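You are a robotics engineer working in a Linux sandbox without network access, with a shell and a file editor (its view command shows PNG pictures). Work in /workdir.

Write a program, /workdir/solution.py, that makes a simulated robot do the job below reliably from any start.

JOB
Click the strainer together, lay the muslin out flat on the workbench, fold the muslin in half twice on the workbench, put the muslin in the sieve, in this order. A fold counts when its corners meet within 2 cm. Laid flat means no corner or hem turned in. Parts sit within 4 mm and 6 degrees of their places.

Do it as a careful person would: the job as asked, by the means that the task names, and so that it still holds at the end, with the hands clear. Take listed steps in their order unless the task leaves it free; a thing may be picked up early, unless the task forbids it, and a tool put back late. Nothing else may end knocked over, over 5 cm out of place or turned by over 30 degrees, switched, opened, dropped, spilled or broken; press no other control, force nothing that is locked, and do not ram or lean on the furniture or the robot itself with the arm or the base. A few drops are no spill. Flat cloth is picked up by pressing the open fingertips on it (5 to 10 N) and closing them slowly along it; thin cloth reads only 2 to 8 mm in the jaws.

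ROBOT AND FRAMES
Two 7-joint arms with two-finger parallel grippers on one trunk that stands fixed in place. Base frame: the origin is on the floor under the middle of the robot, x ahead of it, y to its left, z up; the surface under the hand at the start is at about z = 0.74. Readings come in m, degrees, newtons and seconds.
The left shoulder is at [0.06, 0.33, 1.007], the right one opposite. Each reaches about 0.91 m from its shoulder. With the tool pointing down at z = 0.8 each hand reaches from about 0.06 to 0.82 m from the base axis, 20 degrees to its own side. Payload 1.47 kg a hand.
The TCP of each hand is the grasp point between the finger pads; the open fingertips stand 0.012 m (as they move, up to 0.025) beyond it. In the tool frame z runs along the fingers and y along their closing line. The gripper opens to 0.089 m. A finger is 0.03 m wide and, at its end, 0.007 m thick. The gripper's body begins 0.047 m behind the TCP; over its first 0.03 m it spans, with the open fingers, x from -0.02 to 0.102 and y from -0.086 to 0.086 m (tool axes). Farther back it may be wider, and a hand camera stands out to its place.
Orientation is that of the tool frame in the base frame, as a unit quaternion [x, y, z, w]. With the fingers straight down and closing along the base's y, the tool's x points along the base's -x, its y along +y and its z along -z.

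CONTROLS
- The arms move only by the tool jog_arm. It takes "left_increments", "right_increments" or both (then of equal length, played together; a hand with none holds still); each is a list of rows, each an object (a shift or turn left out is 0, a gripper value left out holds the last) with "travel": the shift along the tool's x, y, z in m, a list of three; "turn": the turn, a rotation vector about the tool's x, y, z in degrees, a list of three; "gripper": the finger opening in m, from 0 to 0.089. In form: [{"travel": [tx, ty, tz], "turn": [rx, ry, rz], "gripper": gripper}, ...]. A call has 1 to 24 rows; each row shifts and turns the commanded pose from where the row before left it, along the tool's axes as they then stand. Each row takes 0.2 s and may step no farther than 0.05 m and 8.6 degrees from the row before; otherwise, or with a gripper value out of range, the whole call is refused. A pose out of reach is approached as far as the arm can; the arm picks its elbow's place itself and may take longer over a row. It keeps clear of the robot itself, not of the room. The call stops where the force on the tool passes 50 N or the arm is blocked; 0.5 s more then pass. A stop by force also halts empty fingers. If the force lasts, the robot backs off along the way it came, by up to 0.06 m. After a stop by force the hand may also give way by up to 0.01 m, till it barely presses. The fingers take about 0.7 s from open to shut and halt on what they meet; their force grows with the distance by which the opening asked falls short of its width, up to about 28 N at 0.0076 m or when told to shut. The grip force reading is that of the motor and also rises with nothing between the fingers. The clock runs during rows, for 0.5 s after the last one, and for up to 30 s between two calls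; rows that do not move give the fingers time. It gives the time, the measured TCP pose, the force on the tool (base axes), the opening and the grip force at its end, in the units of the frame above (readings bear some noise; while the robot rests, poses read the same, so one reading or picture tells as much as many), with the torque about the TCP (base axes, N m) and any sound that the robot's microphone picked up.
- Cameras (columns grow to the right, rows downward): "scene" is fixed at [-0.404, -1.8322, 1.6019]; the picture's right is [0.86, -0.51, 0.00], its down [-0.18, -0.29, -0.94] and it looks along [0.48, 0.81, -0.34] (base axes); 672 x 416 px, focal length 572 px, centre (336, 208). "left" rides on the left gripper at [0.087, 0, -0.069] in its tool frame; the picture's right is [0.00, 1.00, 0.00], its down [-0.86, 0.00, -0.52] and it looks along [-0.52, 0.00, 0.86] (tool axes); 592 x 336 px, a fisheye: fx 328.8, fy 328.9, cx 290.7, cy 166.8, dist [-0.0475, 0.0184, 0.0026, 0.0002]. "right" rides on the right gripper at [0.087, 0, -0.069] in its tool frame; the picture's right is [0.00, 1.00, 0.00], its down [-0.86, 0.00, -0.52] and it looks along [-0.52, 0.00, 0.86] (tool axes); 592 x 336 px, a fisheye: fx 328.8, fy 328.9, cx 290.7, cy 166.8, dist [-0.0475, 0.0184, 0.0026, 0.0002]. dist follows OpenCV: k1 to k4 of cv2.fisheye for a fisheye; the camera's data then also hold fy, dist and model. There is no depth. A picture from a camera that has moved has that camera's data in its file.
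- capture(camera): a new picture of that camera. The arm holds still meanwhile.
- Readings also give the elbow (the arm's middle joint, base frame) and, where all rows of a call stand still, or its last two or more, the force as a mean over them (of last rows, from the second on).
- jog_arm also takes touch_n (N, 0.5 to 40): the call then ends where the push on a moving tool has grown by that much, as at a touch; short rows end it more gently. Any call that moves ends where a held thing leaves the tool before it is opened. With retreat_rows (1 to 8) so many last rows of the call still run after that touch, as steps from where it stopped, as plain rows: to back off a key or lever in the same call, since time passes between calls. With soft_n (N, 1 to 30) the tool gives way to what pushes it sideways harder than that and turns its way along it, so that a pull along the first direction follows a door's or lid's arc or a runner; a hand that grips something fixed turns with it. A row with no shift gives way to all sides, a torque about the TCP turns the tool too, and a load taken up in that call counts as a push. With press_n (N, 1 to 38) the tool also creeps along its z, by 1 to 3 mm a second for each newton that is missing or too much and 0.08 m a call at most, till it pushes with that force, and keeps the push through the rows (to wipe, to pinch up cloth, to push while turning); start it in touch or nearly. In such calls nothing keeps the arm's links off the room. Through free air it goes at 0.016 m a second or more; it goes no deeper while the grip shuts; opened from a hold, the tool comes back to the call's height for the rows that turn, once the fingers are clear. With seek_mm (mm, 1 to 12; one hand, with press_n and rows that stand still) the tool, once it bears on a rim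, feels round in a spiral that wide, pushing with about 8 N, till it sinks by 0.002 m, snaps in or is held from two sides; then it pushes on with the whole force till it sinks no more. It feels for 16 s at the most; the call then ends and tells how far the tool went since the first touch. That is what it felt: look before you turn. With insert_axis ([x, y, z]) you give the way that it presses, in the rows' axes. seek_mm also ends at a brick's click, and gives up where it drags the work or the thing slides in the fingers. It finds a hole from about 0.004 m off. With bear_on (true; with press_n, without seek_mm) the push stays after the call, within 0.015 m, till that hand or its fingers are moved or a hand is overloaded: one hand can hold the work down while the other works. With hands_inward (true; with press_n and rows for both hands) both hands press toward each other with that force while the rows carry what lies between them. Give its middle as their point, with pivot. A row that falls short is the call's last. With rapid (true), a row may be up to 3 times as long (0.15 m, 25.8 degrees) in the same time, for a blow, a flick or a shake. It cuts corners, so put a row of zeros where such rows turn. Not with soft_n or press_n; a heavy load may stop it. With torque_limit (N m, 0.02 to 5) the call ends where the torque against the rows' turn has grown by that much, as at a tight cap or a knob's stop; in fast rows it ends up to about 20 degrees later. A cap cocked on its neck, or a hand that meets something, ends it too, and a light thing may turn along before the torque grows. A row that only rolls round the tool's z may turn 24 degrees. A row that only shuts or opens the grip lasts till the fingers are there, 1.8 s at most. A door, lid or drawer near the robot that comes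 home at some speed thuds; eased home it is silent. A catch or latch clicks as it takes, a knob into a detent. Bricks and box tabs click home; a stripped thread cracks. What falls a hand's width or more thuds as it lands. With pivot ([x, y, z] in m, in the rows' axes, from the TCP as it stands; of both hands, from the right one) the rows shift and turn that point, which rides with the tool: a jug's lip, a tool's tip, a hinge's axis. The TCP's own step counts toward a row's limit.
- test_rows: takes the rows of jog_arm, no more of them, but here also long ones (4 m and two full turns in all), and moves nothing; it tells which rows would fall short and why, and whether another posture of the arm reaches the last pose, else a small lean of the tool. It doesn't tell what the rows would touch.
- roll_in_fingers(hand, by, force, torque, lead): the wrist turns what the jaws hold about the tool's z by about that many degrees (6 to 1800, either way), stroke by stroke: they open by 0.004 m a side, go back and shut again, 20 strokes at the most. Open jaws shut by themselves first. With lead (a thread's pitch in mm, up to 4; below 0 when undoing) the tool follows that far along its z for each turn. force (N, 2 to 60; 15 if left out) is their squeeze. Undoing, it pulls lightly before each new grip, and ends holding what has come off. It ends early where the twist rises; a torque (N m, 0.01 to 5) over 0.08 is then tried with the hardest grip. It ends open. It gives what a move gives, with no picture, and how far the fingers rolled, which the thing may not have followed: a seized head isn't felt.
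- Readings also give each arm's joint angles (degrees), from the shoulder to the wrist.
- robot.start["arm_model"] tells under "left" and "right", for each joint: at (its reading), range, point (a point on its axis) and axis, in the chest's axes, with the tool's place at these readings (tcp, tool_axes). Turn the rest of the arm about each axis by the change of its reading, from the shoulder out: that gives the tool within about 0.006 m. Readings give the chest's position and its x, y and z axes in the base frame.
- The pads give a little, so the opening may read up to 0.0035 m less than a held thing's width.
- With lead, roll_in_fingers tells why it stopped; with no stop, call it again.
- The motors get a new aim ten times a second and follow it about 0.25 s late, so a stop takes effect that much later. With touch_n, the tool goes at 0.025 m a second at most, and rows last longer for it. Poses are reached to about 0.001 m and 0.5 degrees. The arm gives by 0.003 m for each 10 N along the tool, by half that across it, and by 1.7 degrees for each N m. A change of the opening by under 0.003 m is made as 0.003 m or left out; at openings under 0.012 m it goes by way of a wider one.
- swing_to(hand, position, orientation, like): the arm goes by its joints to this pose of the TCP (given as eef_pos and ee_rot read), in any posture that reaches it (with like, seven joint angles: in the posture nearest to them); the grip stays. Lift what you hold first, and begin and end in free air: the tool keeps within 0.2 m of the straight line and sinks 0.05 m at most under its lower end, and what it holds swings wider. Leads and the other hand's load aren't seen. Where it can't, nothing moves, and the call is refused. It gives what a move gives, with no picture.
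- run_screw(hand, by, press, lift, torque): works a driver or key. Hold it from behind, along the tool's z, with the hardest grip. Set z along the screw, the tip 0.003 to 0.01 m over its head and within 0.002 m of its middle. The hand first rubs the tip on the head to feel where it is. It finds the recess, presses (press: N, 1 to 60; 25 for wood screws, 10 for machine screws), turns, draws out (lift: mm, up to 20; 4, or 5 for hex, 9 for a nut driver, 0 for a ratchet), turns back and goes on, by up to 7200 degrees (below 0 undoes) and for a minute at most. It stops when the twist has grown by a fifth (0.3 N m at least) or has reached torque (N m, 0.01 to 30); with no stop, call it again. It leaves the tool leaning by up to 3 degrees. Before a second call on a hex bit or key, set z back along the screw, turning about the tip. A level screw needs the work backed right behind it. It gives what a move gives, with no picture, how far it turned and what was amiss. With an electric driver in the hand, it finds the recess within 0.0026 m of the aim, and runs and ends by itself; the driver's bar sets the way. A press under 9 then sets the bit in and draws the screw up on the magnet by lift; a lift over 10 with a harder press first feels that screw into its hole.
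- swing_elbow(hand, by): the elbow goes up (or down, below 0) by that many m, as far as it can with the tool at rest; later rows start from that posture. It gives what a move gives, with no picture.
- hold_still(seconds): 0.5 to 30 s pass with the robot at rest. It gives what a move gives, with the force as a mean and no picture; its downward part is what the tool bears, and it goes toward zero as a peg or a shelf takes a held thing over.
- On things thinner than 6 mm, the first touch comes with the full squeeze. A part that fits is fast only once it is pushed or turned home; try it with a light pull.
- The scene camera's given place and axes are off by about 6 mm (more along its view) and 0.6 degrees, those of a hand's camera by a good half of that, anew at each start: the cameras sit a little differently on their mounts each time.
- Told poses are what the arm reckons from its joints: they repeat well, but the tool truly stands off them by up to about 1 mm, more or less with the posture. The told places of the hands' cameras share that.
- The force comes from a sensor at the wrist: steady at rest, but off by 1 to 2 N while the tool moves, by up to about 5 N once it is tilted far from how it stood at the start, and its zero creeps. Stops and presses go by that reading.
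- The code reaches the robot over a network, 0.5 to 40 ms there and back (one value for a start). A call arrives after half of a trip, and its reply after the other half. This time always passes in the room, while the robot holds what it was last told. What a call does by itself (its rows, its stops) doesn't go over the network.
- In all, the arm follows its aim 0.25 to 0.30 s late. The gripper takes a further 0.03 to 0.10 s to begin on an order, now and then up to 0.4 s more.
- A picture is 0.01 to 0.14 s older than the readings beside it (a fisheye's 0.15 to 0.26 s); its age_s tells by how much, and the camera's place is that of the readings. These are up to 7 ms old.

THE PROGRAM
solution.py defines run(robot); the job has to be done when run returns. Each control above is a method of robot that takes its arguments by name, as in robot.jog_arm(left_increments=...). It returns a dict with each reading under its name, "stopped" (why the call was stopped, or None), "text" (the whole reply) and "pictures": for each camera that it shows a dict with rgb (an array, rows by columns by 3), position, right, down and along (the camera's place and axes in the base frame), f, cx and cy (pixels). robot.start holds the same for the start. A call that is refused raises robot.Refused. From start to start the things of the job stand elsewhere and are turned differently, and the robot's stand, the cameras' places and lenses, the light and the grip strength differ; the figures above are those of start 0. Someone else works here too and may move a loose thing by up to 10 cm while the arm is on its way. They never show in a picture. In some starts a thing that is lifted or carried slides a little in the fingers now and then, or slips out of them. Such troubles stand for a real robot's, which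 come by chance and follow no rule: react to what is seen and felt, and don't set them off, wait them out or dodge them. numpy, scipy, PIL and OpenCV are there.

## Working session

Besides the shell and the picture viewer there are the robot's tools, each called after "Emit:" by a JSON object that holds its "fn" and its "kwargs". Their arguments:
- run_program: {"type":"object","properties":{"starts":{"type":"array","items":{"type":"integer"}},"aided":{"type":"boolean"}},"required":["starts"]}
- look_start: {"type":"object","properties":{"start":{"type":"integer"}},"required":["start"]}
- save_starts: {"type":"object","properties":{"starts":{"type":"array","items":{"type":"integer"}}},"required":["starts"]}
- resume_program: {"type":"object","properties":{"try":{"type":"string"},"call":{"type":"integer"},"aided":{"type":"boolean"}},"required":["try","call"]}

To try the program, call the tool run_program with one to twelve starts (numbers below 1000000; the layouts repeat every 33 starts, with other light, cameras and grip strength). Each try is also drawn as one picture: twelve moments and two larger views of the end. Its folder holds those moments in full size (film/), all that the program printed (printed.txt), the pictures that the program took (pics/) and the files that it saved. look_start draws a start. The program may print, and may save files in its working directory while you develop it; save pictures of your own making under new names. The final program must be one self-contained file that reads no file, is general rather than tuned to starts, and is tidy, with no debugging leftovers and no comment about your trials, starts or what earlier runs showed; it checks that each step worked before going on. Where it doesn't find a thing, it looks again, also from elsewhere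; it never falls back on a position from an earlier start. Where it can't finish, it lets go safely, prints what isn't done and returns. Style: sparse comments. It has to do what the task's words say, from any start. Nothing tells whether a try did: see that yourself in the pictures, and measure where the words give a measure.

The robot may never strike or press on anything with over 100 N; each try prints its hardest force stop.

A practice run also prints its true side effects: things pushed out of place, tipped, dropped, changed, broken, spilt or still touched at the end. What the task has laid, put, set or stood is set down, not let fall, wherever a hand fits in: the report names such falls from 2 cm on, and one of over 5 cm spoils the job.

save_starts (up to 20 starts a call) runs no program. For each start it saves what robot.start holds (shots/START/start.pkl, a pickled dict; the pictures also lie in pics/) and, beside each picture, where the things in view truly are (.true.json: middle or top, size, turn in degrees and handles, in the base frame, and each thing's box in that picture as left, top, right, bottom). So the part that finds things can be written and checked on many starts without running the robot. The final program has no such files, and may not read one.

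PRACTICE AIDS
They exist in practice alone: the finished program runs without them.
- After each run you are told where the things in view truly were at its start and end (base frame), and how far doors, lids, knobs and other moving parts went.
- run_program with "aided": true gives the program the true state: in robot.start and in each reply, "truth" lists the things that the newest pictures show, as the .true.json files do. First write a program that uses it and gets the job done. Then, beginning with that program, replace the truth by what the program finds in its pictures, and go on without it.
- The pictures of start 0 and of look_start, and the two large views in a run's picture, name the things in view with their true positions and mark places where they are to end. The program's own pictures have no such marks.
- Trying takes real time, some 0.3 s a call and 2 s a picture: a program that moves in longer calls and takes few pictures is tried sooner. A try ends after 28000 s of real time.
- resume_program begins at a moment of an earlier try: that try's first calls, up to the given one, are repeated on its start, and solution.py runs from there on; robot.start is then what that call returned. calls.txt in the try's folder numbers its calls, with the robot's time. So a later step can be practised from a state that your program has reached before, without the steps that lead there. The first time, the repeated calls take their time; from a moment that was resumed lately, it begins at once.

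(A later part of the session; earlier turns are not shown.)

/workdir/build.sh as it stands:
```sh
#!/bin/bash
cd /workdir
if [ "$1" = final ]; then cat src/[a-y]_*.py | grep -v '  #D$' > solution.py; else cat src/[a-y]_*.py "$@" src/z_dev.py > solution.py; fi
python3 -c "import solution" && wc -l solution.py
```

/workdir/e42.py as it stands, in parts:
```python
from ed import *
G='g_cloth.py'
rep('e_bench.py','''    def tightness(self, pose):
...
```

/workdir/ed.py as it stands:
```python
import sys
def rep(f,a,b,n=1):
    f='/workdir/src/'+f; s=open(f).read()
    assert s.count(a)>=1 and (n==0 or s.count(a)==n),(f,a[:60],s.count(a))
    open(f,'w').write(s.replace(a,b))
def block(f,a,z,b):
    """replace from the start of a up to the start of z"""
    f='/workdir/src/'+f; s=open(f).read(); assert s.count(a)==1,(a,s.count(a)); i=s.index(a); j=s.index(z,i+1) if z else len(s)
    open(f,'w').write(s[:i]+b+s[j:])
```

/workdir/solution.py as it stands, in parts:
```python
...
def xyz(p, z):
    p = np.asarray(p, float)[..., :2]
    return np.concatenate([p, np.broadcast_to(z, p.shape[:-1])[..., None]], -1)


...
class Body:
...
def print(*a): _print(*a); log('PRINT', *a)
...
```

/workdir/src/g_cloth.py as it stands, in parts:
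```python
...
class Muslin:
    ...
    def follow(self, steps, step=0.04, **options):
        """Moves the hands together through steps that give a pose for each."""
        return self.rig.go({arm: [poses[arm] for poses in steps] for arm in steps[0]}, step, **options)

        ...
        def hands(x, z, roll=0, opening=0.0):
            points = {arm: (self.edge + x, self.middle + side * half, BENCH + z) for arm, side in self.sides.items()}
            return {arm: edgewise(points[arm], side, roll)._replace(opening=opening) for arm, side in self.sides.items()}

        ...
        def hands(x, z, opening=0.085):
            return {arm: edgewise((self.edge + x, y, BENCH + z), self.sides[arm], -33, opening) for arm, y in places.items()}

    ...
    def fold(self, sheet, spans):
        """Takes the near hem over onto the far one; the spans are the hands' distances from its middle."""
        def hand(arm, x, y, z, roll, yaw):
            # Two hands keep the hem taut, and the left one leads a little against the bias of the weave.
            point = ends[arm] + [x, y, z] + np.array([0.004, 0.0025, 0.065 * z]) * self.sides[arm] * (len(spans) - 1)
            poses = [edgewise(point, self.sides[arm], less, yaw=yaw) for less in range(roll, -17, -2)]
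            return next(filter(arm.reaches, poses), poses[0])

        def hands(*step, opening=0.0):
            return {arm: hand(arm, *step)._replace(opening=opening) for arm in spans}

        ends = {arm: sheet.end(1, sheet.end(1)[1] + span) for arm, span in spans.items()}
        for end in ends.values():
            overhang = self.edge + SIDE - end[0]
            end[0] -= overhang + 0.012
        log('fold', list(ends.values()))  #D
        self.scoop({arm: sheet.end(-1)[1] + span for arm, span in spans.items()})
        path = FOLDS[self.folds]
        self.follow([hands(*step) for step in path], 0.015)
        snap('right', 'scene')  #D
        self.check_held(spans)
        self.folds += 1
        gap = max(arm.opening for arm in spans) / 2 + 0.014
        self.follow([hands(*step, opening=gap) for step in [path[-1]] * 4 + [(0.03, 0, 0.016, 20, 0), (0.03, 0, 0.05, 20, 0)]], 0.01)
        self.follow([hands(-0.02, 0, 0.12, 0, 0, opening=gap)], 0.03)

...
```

```bash
cd /workdir; cat src/f_build.py
```

```text
# ---------------------------------------------------------------- the strainer

Move = namedtuple('Move', 'pick place goal socket')


def carried(pose, body, goal):
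    """Where the hand is once the body that it holds has come to the goal."""
    T = goal.R @ body.R.T
    return Pose(goal.p + T @ (pose.p - body.p), T @ pose.R, pose.opening)


def riding(body, start, end):
    """Where the held body is once the hand has gone from start to end."""
    T = end.R @ start.R.T
    return Body(body.kind, end.p + T @ (body.p - start.p), T @ body.R)


def holds(part, heights, width, depth, normal, yaws, pitches, slack=0.016):
    """Hand poses about points on the part's axis, with the fingertips so deep beyond them."""
    for height, yaw, pitch in lattice(heights, yaws, pitches):
        R = ori(yaw, pitch)
        sine, cosine = R[:, 0] @ normal, -R[:, 2] @ normal
        if cosine > (0.5 if normal is UP else 0.85):
            x = -0.012 * sine
            z = tip(width) - (depth - (0.015 - abs(x)) * abs(sine)) / cosine
            yield Pose(part.place([0, 0, height]) - R @ [x, 0, z], R, min(width + slack, OPEN))


def grasps(part):
    """Holds that are exact enough to put the part into its socket."""
    if part.tilt < 10:
        turns = range(0, 360, 15), (0, 12, 24, -12)
    else:
        turns = heading(part.axis) + np.array([0, 180]), (-24, -18, -10, 0, 15, 30, 45, 52, 58, 64)
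    if part.kind is LEG:
        shape = ([0.052], 0.022, 0.018, part.axis) if part.tilt < 45 else ([0.048], 0.022, 0.0085, UP)
    else:
        shape = ([0.027], 0.015, 0.008, part.axis) if part.tilt < 70 else ([0.0125], 0.030, 0.009, UP)
    return list(holds(part, *shape, *turns))


def rough_grasps(part):
    """Holds that only serve to get a fallen part out of a tight place."""
    across, pitches = heading(part.axis) + np.array([0, 180]), (-18, -10, 0, 15, 30)
    if part.kind is PLUG:
        return list(holds(part, [0.016], 0.034, 0.007, UP, across[0] + np.arange(0, 360, 30), pitches, 0.010))
    return [*holds(part, (0.020, 0.034, 0.048, 0.060, 0.072), 0.022, 0.005, UP, across, pitches, 0.009),
            *holds(part, [0.041], 0.082, 0.005, UP, across + 90, pitches)]


class Assembly:
    """The right hand brings the basin to the middle and watches it; the left one clicks the parts into it."""

    def __init__(self, rig, bench):
        self.rig, self.bench, self.arm = rig, bench, rig.left
        self.reference = None

    def run(self):
        bench = self.bench
        for step in self.free_basin, self.fetch_basin:
            attempt(self.rig, step, 4, lambda: bench.find_basin(self.rig.right, bench.basin.p))
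        attempt(self.rig, lambda: self.locate_basin(calibrate=True), 3)
        if len(bench.parts) < len(SOCKETS):
            attempt(self.rig, self.look_again, 3)
        for _ in range(16):
            if len(bench.filled) < len(SOCKETS):
                attempt(self.rig, self.next_part, 6, self.look_again)
        if len(bench.filled) < len(SOCKETS):
            raise Failed('not all parts are in')
        attempt(self.rig, self.locate_basin, 3)
        attempt(self.rig, self.mount_tray, 6, self.look_again)

    def look_again(self):
        bench = self.bench
        for shift in np.roll((0, -0.14, 0.15), bench.searches):
            views = bench.survey(shift) + [self.rig.right.look()]
            views += [self.arm.look(look_pose(xyz(bench.basin.p, BENCH), 0.40, yaw, -10)) for yaw in (70, 180)]
            trays = [find_square(TRAY, views, foot, 'xyzuvw') for foot in (BOARD, BENCH + 0.045, BENCH + 0.08)]
            bench.tray = max(filter(None, trays), key=lambda tray: tray.match, default=bench.tray)
            if norm(bench.tray.p - bench.basin.p) > 0.2:
                bench.basin = find_square(BASIN, views[-3:], BENCH, 'xyw') or bench.basin
            bench.take_stock(views)
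            if len(bench.parts) + len(bench.filled) == len(SOCKETS) and any(trays):
                break
            bench.searches += 1
        if norm(bench.tray.p - bench.basin.p) > 0.2:
            self.locate_basin()
            self.centre_basin()

    def locate_basin(self, calibrate=False):
        """Measures the basin from above and notes how the watching camera sees it there."""
        bench = self.bench
        park(self.arm)
        before = self.rig.right.look(look_pose(bench.basin.p, 0.47, 270, -40))
        near = (find_square(BASIN, [before], BENCH, 'xyw') or bench.basin).p
        basin = not calibrate and find_square(BASIN, self.arm.look_round(near, 0.20, (-85, 85)), BENCH, 'xyw')
        if basin:
            bench.basin = basin
        else:
            bench.find_basin(self.arm, near)
        self.reference = bench.basin, before
        check(bench.basin)  #D
        if norm(self.watched_basin().p - bench.basin.p) > 0.002:
            raise Failed('the basin does not stand still')

    def watched_basin(self):
        return follow(*self.reference, self.rig.right.look(), [self.bench.tray]) or self.bench.basin

    def room_for_basin(self):
        """How far toward the left hand the basin can slide."""
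        bench = self.bench
        bench.map_obstacles(but=bench.basin)
        ahead = lattice(np.linspace(-0.115, 0.115, 24), [0.120, 0.130], [0.004])
        goal = np.array([bench.front + 0.135, min(bench.basin.p[1], 0.03), BENCH])
        while bench.overlap(ahead + goal)[-1] < 0 and goal[1] < 0.03:
            goal[1] += 0.005
        return Body(BASIN, goal, np.eye(3))

    def clear_of_parts(self):
        """The place near the basin's own where it is farthest from the parts that lie about."""
        bench = self.bench
        bench.map_obstacles(but=bench.basin)
        foot = lattice(*[np.linspace(-0.11, 0.11, 23)] * 2, [0.004])
        spots = [p for p in bench.basin.p + lattice([0, 0.05], [-0.06, 0, 0.06], [0]) if bench.overlap(foot + p)[0] < 0]
        best = max(spots, key=lambda p: min(np.abs(p - part.centre).max() for part in bench.parts), default=bench.basin.p)
        return Body(BASIN, best, np.eye(3))

    def free_basin(self):
        """Draws the basin out from under the muslin where that hangs over its wall; the right hand holds the cloth."""
        bench, arm = self.bench, self.rig.right
        if (point := bench.draped()) is None:
            return
        away = heading(point - bench.basin.p)
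        away -= wrap(away - bench.basin.yaw, 90)
        hold = fingers_at(xyz(point + toward(away) * 0.032, BENCH + 0.012), ori(180 + wrap(away, 180), -12))
        arm.travel(raised(hold, 0.06)._replace(opening=0.07))
        arm.move(hold._replace(opening=None), step=0.005, touch_n=4)
        arm.move(*[arm.pose._replace(opening=opening) for opening in np.r_[np.linspace(0.07, 0, 8), 0, 0]])
        log('free', arm.opening), snap('right')  #D
        if arm.opening > 0.001:
            arm.move(raised(hold, 0.04), step=0.01)
        else:
            arm.move(raised(hold, -0.016), step=0.004, touch_n=4)
            arm.press(15, bear_on=True)
        snap('right')  #D
        back = bench.basin.moved(-0.05 * toward(away), -UP * (bench.basin.yaw - wrap(bench.basin.yaw, 90)))
        drag(self.arm, bench.basin, back)
        snap('right')  #D
        park(self.arm)
        # Laid down sideways, the cloth does not come to lie on its own corner; the opening fingers then smooth out the pinch.
        spot = xyz(point + toward(away) * 0.052 + [0, -0.06, 0], BENCH)
        arm.move(fingers_at(spot + [0, 0.035, 0.017], hold.R), fingers_at(spot + UP * 0.012, hold.R), step=0.01)
        arm.move(fingers_at(spot - UP * 0.004, hold.R), step=0.003, touch_n=3)
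        spot = arm.p + arm.R[:, 2] * tip(0)
        self.rig.play({arm: [fingers_at(spot + [0, 0.4 * opening, 0], hold.R, opening)
                             for opening in np.r_[np.linspace(0.013, 0.065, 10), 0.065, 0.065]]}, press_n=4)
        arm.move(raised(arm.pose, 0.08))
        arm.look(look_pose(point, 0.25, 180, -5)), snap('right')  #D
        bench.find_basin(arm, back.p)
        if bench.draped() is not None:
            raise Failed('the muslin still hangs on the basin')

    def fetch_basin(self, goal=None):
        goal = goal or self.room_for_basin()
        park(self.arm)
        drag(self.rig.right, self.bench.basin, goal)
        self.bench.basin = goal

    def centre_basin(self):
        if norm((self.room_for_basin().p - self.bench.basin.p) * [0.6, 1, 1]) > 0.04:
            self.fetch_basin()
            self.locate_basin()

    def cost(self, pose):
        lean, yaw = lean_and_yaw(pose.R)
        wrist = pose.p - pose.R[:, 2] * WRIST
        if norm(lean) > 74 or wrist[0] < 0.14 or wrist[1] < self.bench.basin.p[1] - 0.15:
            return np.inf
        strain = max(0, abs(wrap(yaw - self.arm.outward(pose.p))) - 110)
        return self.bench.tightness(pose) + 0.3 * norm(lean) + 0.012 * lean @ lean + 0.3 * strain

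    def usable(self, poses):
        """The poses that the hand can take, with their costs, the easiest first."""
        rated = [(cost + max(0, 10 - self.arm.posture(pose)[5]), pose) for pose in poses
                 if (cost := self.cost(pose)) < np.inf and self.arm.reaches(pose, raised(pose, 0.08))]
        return sorted(rated, key=lambda pair: pair[0])

    def plan(self, part, picks, goals):
        """The easiest way within reach to bring the part to one of the goals, given as (cost, body, socket)."""
        options = []
        for cost, pick in picks[:60]:
            for extra, goal, socket in goals:
                place = carried(pick, part, goal)
                twist = np.diff([wrap(lean_and_yaw(pose.R)[1] - self.arm.outward(pose.p)) for pose in (pick, place)])[0]
                options.append((cost + extra + self.cost(place) + 0.08 * abs(twist), Move(pick, place, goal, socket)))
        options.sort(key=lambda pair: pair[0])
        return next((m for cost, m in options if cost < np.inf and self.arm.reaches(m.place, raised(m.place, 0.08))), None)

    def plan_direct(self, part):
        places = self.bench.basin.place(SOCKETS)
        sockets = [0] if part.kind is PLUG else [i for i in (1, 3, 2, 4) if i not in self.bench.filled]
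        upright = turn(swing(part.axis, UP)) @ part.R
        picks = self.usable(grasps(part)) if part.tilt < 100 else []
        for choice in [[i] for i in sockets] if part.tilt < 10 else [sockets]:
            goals = [(0, Body(part.kind, places[i], spin(a) @ upright), i) for i in choice for a in range(0, 360, 15)]
            if move := self.plan(part, picks, goals):
                return move
        return None

    def plan_by_way(self, part):
        """Puts the part down again, where and how it can then go straight in if that is possible."""
        tilt = max(t for t in part.kind.rests if t <= 90)
        spots = self.bench.free_spots(part.centre, 0.6 * part.kind.length)
        picks = self.usable(grasps(part))
        for spot in spots[:30:2] if picks else ():
            goals = [laid(part, spot, tilt, direction) for direction in range(0, 360, 30)]
            goals = [(self.usable([onward.pick])[0][0], goal, None) for goal in goals if (onward := self.plan_direct(goal))]
            if move := self.plan(part, picks, goals):
                return move
        tilt = min(part.kind.rests, key=lambda rest: abs(rest - part.tilt))
        spots = sorted((p for p in spots if norm(p - part.centre) > 0.05), key=lambda p: abs(norm(p - self.arm.shoulder) - 0.6))
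        goals = [laid(part, spot, tilt, direction) for spot in spots[:3] for direction in range(0, 360, 45)]
        goals = [(-10 * len(self.usable(grasps(goal))), goal, None) for goal in goals]
        return self.plan(part, picks or self.usable(rough_grasps(part)), goals)

    def plan_part(self, part, planners):
        self.bench.map_obstacles(but=part)
        return next(filter(None, (planner(part) for planner in planners)), None)

    def choose_part(self):
        bench = self.bench
        queue = sorted(bench.parts, key=lambda part: (part.tilt > 10, part.kind is LEG, norm(part.p - bench.basin.p)))
        rounds = product([list(filter(bench.in_basin, queue)), queue], [self.plan_direct, self.plan_by_way])
        return next((part for parts, planner in rounds for part in parts if self.plan_part(part, [planner])), None)

    def next_part(self):
        bench, arm = self.bench, self.arm
        self.centre_basin()
        guess = self.choose_part()
        if guess is None and any(0.11 < np.abs(part.centre - bench.basin.p).max() < 0.2 for part in bench.parts):
            self.fetch_basin(self.clear_of_parts())
            self.locate_basin()
            guess = self.choose_part()
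        if guess is None:
            raise Failed('no further part is seen within reach')
        arm.loosen()
        part = refit_part(guess, arm.look_round(guess.centre, 0.15, (-80, 80)), [bench.tray], bench.supports(guess))
        if part is None:
            raise Failed(f'the {guess.kind.name} is not where it was seen')
        check(part)  #D
        bench.parts[bench.parts.index(guess)] = part
        gaps = norm((bench.basin.place(SOCKETS) - part.p)[:, :2])
        if gaps.min() < 0.004 and part.tilt < 10 and (part.kind is LEG) == (gaps.argmin() > 0):
            bench.parts.remove(part)
            self.push_on(xyz(part.p, BENCH + SOCKETS[0, 2] + part.kind.length))
            return bench.filled.add(gaps.argmin())
        move = self.plan_part(part, [self.plan_direct, self.plan_by_way])
        if move is None:
            raise Failed(f'the {part.kind.name} cannot be gripped')
        log('plan', part.kind.name, move.socket, [(pose.p, round(norm(lean_and_yaw(pose.R)[0])), round(lean_and_yaw(pose.R)[1]), self.bench.tightness(pose)) for pose in move[:2]])  #D
        move = self.pick(part, move, [bench.tray])
        bench.parts.remove(part)
        if move.socket is None:
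            self.set_down(part, move)
            bench.parts.append(move.goal)
        else:
            self.insert(part, move)

    def pick(self, body, move, blockers):
        """Grips the body; gives the move as it is with the hold that was got."""
        arm, pose = self.arm, move.pick
        if norm(lean_and_yaw(pose.R)[0]) > 35 and arm.reaches(raised(pose, 0.16)):
            arm.unwind()
            with suppress(Failed):
                arm.swing_to(raised(pose, 0.16))
        arm.travel(raised(pose, 0.07)._replace(opening=OPEN))
        seen = fit(body, [arm.look()], 'xy', (12, 5, 2.5), blockers)
        log('before pick', (seen.p - body.p) * 1000, seen.match)  #D
        if seen.match < 0.22 or norm(seen.p - body.p) > 0.006:
            raise Failed(f'the {body.kind.name} has moved')
        arm.grip(pose.opening)
        if arm.move(raised(pose, 0.05), pose, step=0.005, touch_n=6) and arm.p[2] > pose.p[2] + 0.005:
            arm.move(raised(pose, 0.07))
            raise Failed(f'the fingers met something over the {body.kind.name}')
        arm.grip(0)
        log('picked', arm.opening)  #D
        if not arm.holding:
            raise Failed(f'the {body.kind.name} is not in the fingers')
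        pose = raised(pose, arm.p[2] - pose.p[2])
        return move._replace(pick=pose, place=carried(pose, body, move.goal))

    def carry(self, body, move, above):
        """Carries the body gently: low, round tall things, and away from where it would be lost if it fell."""
        bench, arm = self.bench, self.arm
        load = body.kind.points if body.kind is not TRAY else lattice(*[np.linspace(-0.112, 0.112, 12)] * 2, [0])
        load = np.r_[(body.place(load) - move.pick.p) @ move.pick.R, hand_points(0.02)]
        straight = arm.between(move.pick, move.place._replace(opening=None), 0.012)
        sideways = np.cross(UP, move.place.p - move.pick.p)
        sideways /= max(norm(sideways), 0.25)
        phase = np.linspace(0, np.pi, len(straight))
        sag = 0.015 * (body.kind is LEG)  # A leg may slide a long way down in the fingers.
        ways = []
        for bow, skew in lattice(np.linspace(-0.15, 0.15, 11), np.linspace(-0.06, 0.06, 5)):
            aside = bow * np.sin(phase) + skew * np.sin(2 * phase)
            path = [pose._replace(p=pose.p + sideways * by) for pose, by in zip(straight, aside)]
            lift = np.array([max(bench.overlap(load @ pose.R.T + pose.p)[2], -0.005) for pose in path])
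            lift += np.interp(lift, [0, 0.012], [0.020, 0.020 + sag])
            places = np.array([pose.p for pose in path])
            risk = np.interp(places[:, 0] - bench.front, [0, 0.04, 0.16], [57, 6, 1])
            if body.kind is not TRAY:
                risk += np.interp(np.abs((places - bench.tray.p) @ bench.tray.R)[:, :2].max(1), [0.11, 0.16], [12, 0])
            lift[0], lift[-1] = max(lift[0], arm.p[2] - move.pick.p[2]), max(lift[-1], above)
            lift = ndimage.maximum_filter1d(lift, 5, mode='nearest')
            ways.append((((lift + 0.01) * risk)[1:] @ norm(np.diff(places, axis=0)), list(map(raised, path, lift))))
        ways.sort(key=lambda way: way[0])
        path = next((path for _, path in ways if arm.reaches(*path[2:-2:2])), ways[0][1])
        log('carry', [(pose.p * 1000).round().astype(int).tolist() for pose in path[::4]])  #D
        try:
            arm.move(*path, raised(straight[-1], above), step=0.018)
        except Short:
            arm.unwind()
            arm.travel(raised(straight[-1], above))
        if not arm.holding:
            raise Failed(f'the {body.kind.name} slipped out')

    def release(self, pose):
        self.arm.grip(pose.opening)
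        self.arm.move(raised(self.arm.pose, 0.075), step=0.025)

    def set_down(self, body, move):
        self.carry(body, move, 0.030)
        self.arm.move(raised(move.place, -0.004)._replace(opening=None), step=0.002, touch_n=3)
        self.release(move.place)

    def set_aside(self, move):
        """Takes the part away from its socket to the bench. A plug is laid on its side, which shows what way up it is."""
        part, kind = move.goal, move.goal.kind
        self.arm.move(raised(move.place, 0.066)._replace(opening=None), step=0.01)
        turns = [spin(yaw) @ turn(move.place.R[:, 1] * tilt) @ part.R
                 for yaw, tilt in lattice(range(0, 360, 30), (-52, 52) if kind is PLUG else [0])]
        for spot in self.bench.free_spots(np.array([0.55, 0.42, BENCH]), 0.035):
            goals = [(0, Body(kind, xyz(spot, BENCH - (kind.points @ R[2]).min()), R), None) for R in turns]
            if aside := self.plan(part, [(0, move.place)], goals):
                return self.set_down(part, aside)

    def bring(self, body, move, above):
        """Carries the body over its place on the basin; gives the move that is left if the basin has shifted."""
        bench = self.bench
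        self.carry(body, move, above)
        if body.kind is TRAY:
            bench.tray = riding(body, move.pick, self.arm.pose)
        basin = self.watched_basin()
        check(basin, 'watched at hover'), check(riding(body, move.pick, self.arm.pose), 'in hand')  #D
        place = carried(move.place, bench.basin, basin)
        bench.basin = basin
        bench.map_obstacles(but=bench.tray if body.kind is TRAY else None)
        return Move(move.place, place, riding(move.goal, move.place, place), move.socket)

    def insert(self, part, planned):
        arm, rig = self.arm, self.rig
        move = self.bring(part, planned, 0.052)
        if norm(move.place.p - planned.place.p) > 0.01:
            self.set_aside(planned)
            raise Failed('the basin has shifted')
        seat = move.place._replace(opening=None)
        rig.snapped = False
        arm.move(raised(seat, 0.042 if part.kind is LEG else 0.026), step=0.01)
        arm.move(seat, step=0.004, touch_n=4)
        log('first stop', (arm.p - seat.p) * 1000)  #D
        for force, options in (9, {}), (18, {}), (18, {'seek_mm': 6}), (24, {}):
            if not rig.snapped:
                arm.press(force, 8, **options)
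        log('pressed', (arm.p - seat.p) * 1000, rig.snapped)  #D
        if not rig.snapped:
            self.set_aside(move)
            raise Failed(f'the {part.kind.name} did not click in')
        self.release(move.place)
        self.bench.filled.add(move.socket)

    def push_on(self, point):
        """Pushes a part home with the shut fingers and checks that its top is then at this point."""
        arm = self.arm
        pose = arm.leaned(point, ori(self.bench.basin.yaw + 90), tip(0), 0.06)
        arm.travel(raised(pose, 0.04)._replace(opening=0))
        if touched := arm.move(raised(pose, -0.006), step=0.004, touch_n=4):
            arm.press(22, 8)
        proud = arm.p[2] - pose.p[2]
        log('push_on', touched, round(proud, 4), self.rig.snapped)  #D
        arm.move(raised(arm.pose, 0.055), step=0.015)
        if not touched or abs(proud) > 0.004:
            raise Failed('a part is not home')

    def mount_tray(self):
        """The tray slips over the pegs of the legs; it is on when it stands square over the basin at its height."""
        bench, arm = self.bench, self.arm
        for _ in range(3):
            arm.loosen()
            views = arm.look_round(bench.tray.p, 0.24, (-85, 85))
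            tray = bench.tray = find_square(TRAY, views, bench.tray.p[2], 'xyzuvw') or bench.tray
            bench.basin = self.watched_basin()
            seat = Body(TRAY, bench.basin.p + UP * TRAY_SEAT, spin(tray.yaw - wrap(tray.yaw - bench.basin.yaw, 90)))
            check(tray), check(bench.basin)  #D
            if tray.match and norm((tray.place(SOCKETS) - seat.place(SOCKETS)) * [1, 1, 1.5]).max() < 0.011:
                return self.push_on(seat.p + UP * MESH)
            self.put_tray_on(tray)
        raise Failed('the tray is not on the legs')

    def put_tray_on(self, tray):
        bench, arm = self.bench, self.arm
        bench.map_obstacles(but=tray)
        picks = [Pose(tray.place(toward(a) * 0.11 + UP * 0.048), tray.R @ ori(a + flip, pitch), 0.03)
                 for a in range(0, 360, 90) for flip in (90, -90) for pitch in (0, 15)]
        goals = [(0, Body(TRAY, bench.basin.p + UP * TRAY_SEAT, spin(a) @ bench.basin.R), None) for a in range(0, 360, 90)]
        move = self.plan(tray, self.usable(picks), goals)
        if move is None:
            raise Failed('the tray cannot be gripped')
        move = self.bring(tray, self.pick(tray, move, []), 0.026)
        if norm(move.place.p - move.pick.p) > 0.008:
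            move = self.bring(riding(move.goal, move.place, move.pick), move, 0.036)
        held = riding(move.goal, move.place, arm.pose)
        seen = fit(held, [arm.look(), self.rig.right.look()], reaches=(14, 7, 3, 2))
        check(seen, 'seen in hand')  #D
        if seen.match > 0.5 and norm(seen.place(SOCKETS) - held.place(SOCKETS)).max() > 0.004:
            held = seen
        seat = carried(arm.pose, held, move.goal)
        arm.move(raised(seat, 0.020), step=0.004)
        arm.move(seat, step=0.003, touch_n=5)
        log('tray stop', (arm.p - seat.p) * 1000)  #D
        self.release(move.place)
        bench.tray = move.goal


def laid(part, spot, tilt, direction):
    """The part resting on the bench at this spot, turned no more than that takes."""
    goal = resting(part.kind, spot, tilt, direction, BENCH + 0.001)
    level = turn(np.cross(UP, toward(heading(part.axis))) * (tilt - part.tilt))
    return Body(part.kind, goal.p, spin(direction - heading(part.axis)) @ level @ part.R)


def park(arm):
    arm.travel(Pose(np.array([0.36, arm.shoulder[1] * 1.3, BENCH + 0.26]), ori(180), OPEN))


def drag(arm, body, goal):
    """Slides the basin, or the tray with all that is under it, over the bench by the wall on the arm's side."""
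    yaw, side = wrap(body.yaw, 90), np.sign(arm.shoulder[1])
    body = Body(body.kind, body.p, spin(yaw))
    wall = (body.kind.points[-1] + [0, -0.002, 0.008]) * [0, side, 1]
    for pitch in (0, 15, -15):
        hold = Pose(body.place(wall), ori(yaw + 90 - 90 * side, pitch), 0.036)
        if arm.reaches(hold, carried(hold, body, goal)):
            break
    arm.travel(raised(hold, 0.09)._replace(opening=OPEN))
    seen = fit(body, [arm.look()], 'xy', (12, 5, 2.5))
    log('before drag', (seen.p - body.p) * 1000, seen.match)  #D
    if seen.match < 0.25 or norm((seen.p - body.p) * [0.4, 1, 1]) > 0.008:
        raise Failed(f'the {body.kind.name} has moved')
    arm.move(raised(hold, 0.026))
    if arm.move(hold, step=0.005, touch_n=6):
        raise Failed(f'the fingers met the {body.kind.name}')
    arm.grip(0)
    if not arm.holding or arm.opening > 0.009:
        raise Failed(f'the wall of the {body.kind.name} is not in the fingers')
    along_front = Body(body.kind, xyz([min(body.p[0], goal.p[0]), (goal if goal.p[0] > body.p[0] else body).p[1]], goal.p[2]), goal.R)
    arm.move(*[carried(hold, body, place)._replace(opening=None) for place in (along_front, goal)], step=0.015)
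    arm.grip(hold.opening)
    arm.move(raised(arm.pose, 0.08))


def let_go(rig):
    """Sets down whatever the hands hold, and lifts them clear."""
    for arm in rig.left, rig.right:
        if arm.holding:
            with suppress(Short):
                arm.move(raised(arm.pose, BENCH + 0.027 - arm.p[2]), step=0.005, touch_n=3)
        if arm.p[2] < BENCH + 0.19:
            arm.grip(min(OPEN, arm.opening + 0.014))
            try:
                arm.move(raised(arm.pose, 0.08), step=0.02)
            except Short:
                arm.unwind()


def attempt(rig, step, times, recover=None):
    """Does the step; after a failure it lets go, recovers and tries again."""
    for turn_number in range(times):
        try:
            if turn_number:
                let_go(rig)
                recover and recover()
            return step()
        except Failed as trouble:
            if turn_number == times - 1:
                raise
            print(f'trying again: {trouble}')
```

```bash
cd /workdir; python3 - <<'E'
from ed import *
rep('f_build.py',"""    along_front = Body(body.kind, xyz([min(body.p[0], goal.p[0]), (goal if goal.p[0] > body.p[0] else body).p[1]], goal.p[2]), goal.R)
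""","""    nearer, farther = sorted([goal.p, body.p], key=lambda p: p[0])
    along_front = Body(body.kind, [nearer[0], farther[1], goal.p[2]], goal.R)
""")
E
./build.sh final; awk 'length>130{print FILENAME":"NR": "length}' solution.py; grep -n '#' solution.py | grep -v '# -----'; grep -n -E '\blog\(|check\(|snap\(|_S\[|cloth\(' solution.py
python3 - <<'E'
import ast,re,collections
s=open('/workdir/solution.py').read(); t=ast.parse(s)
names=set()
for n in ast.walk(t):
    if isinstance(n,(ast.FunctionDef,ast.ClassDef)): names.add(n.name)
    if isinstance(n,ast.Name) and isinstance(n.ctx,ast.Store): names.add(n.id)
    if isinstance(n,ast.Attribute) and isinstance(n.ctx,ast.Store): names.add(n.attr)
    if isinstance(n,ast.alias): names.add(n.asname or n.name)
print([n for n in names if len(re.findall(r'\b%s\b'%n,s))<2])
# unused locals / args
for f in ast.walk(t):
    if isinstance(f,ast.FunctionDef):
        st={n.id for n in ast.walk(f) if isinstance(n,ast.Name) and isinstance(n.ctx,ast.Store)}|{a.arg for a in f.args.args}
        ld={n.id for n in ast.walk(f) if isinstance(n,ast.Name) and isinstance(n.ctx,ast.Load)}
        u=st-ld-{'_','self'}
        if u: print(f.name,u)
import builtins,symtable
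def walk(tb):
    for x in tb.get_symbols():
        if x.is_global() and x.is_referenced() and not hasattr(builtins,x.get_name()) and x.get_name() not in G: print('undefined',x.get_name(),tb.get_name())
    for c in tb.get_children(): walk(c)
import solution; G=set(dir(solution)); walk(symtable.symtable(s,'s','exec'))
E
cp solution.py keep/final_095.py
```

```text
1899 solution.py
solution.py:1848: 133
1107:        # Laid down sideways, the cloth does not come to lie on its own corner; the opening fingers then smooth out the pinch.
1253:        sag = 0.015 * (body.kind is LEG)  # A leg may slide a long way down in the fingers.
1444:# The fingertips' way through each fold: x, y and z from its end, then the roll and the yaw of the hand.
1445:# The yaw keeps the loose corners of the second fold from sagging under.
1782:            # Cloth that hangs from one hand is still laid out rather than dropped in a heap.
1830:            # Two hands keep the hem taut, and the left one leads a little against the bias of the weave.
214:        r, g, b = np.moveaxis(np.log(cv2.GaussianBlur(self.rgb, (0, 0), 0.7) + 6), 2, 0)
259:    def cloth(self):
268:        return np.log(self.rgb[..., 1] + 6)
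273:        level = np.log(cv2.GaussianBlur(self.rgb[..., 2], (0, 0), 0.8) + 10) + self.pale / 2
[]
```

```bash
cd /workdir; python3 - <<'E'
from ed import *
rep('g_cloth.py',"""        self.follow([hands(*step, opening=gap) for step in [path[-1]] * 4 + [(0.03, 0, 0.016, 20, 0), (0.03, 0, 0.05, 20, 0)]], 0.01)
""","""        way_out = [path[-1]] * 4 + [(0.03, 0, 0.016, 20, 0), (0.03, 0, 0.05, 20, 0)]
        self.follow([hands(*step, opening=gap) for step in way_out], 0.01)
""")
E
./build.sh final; cp solution.py keep/final_095.py; rm -rf keep/src_095; cp -r src keep/src_095
```

```text
1900 solution.py
```

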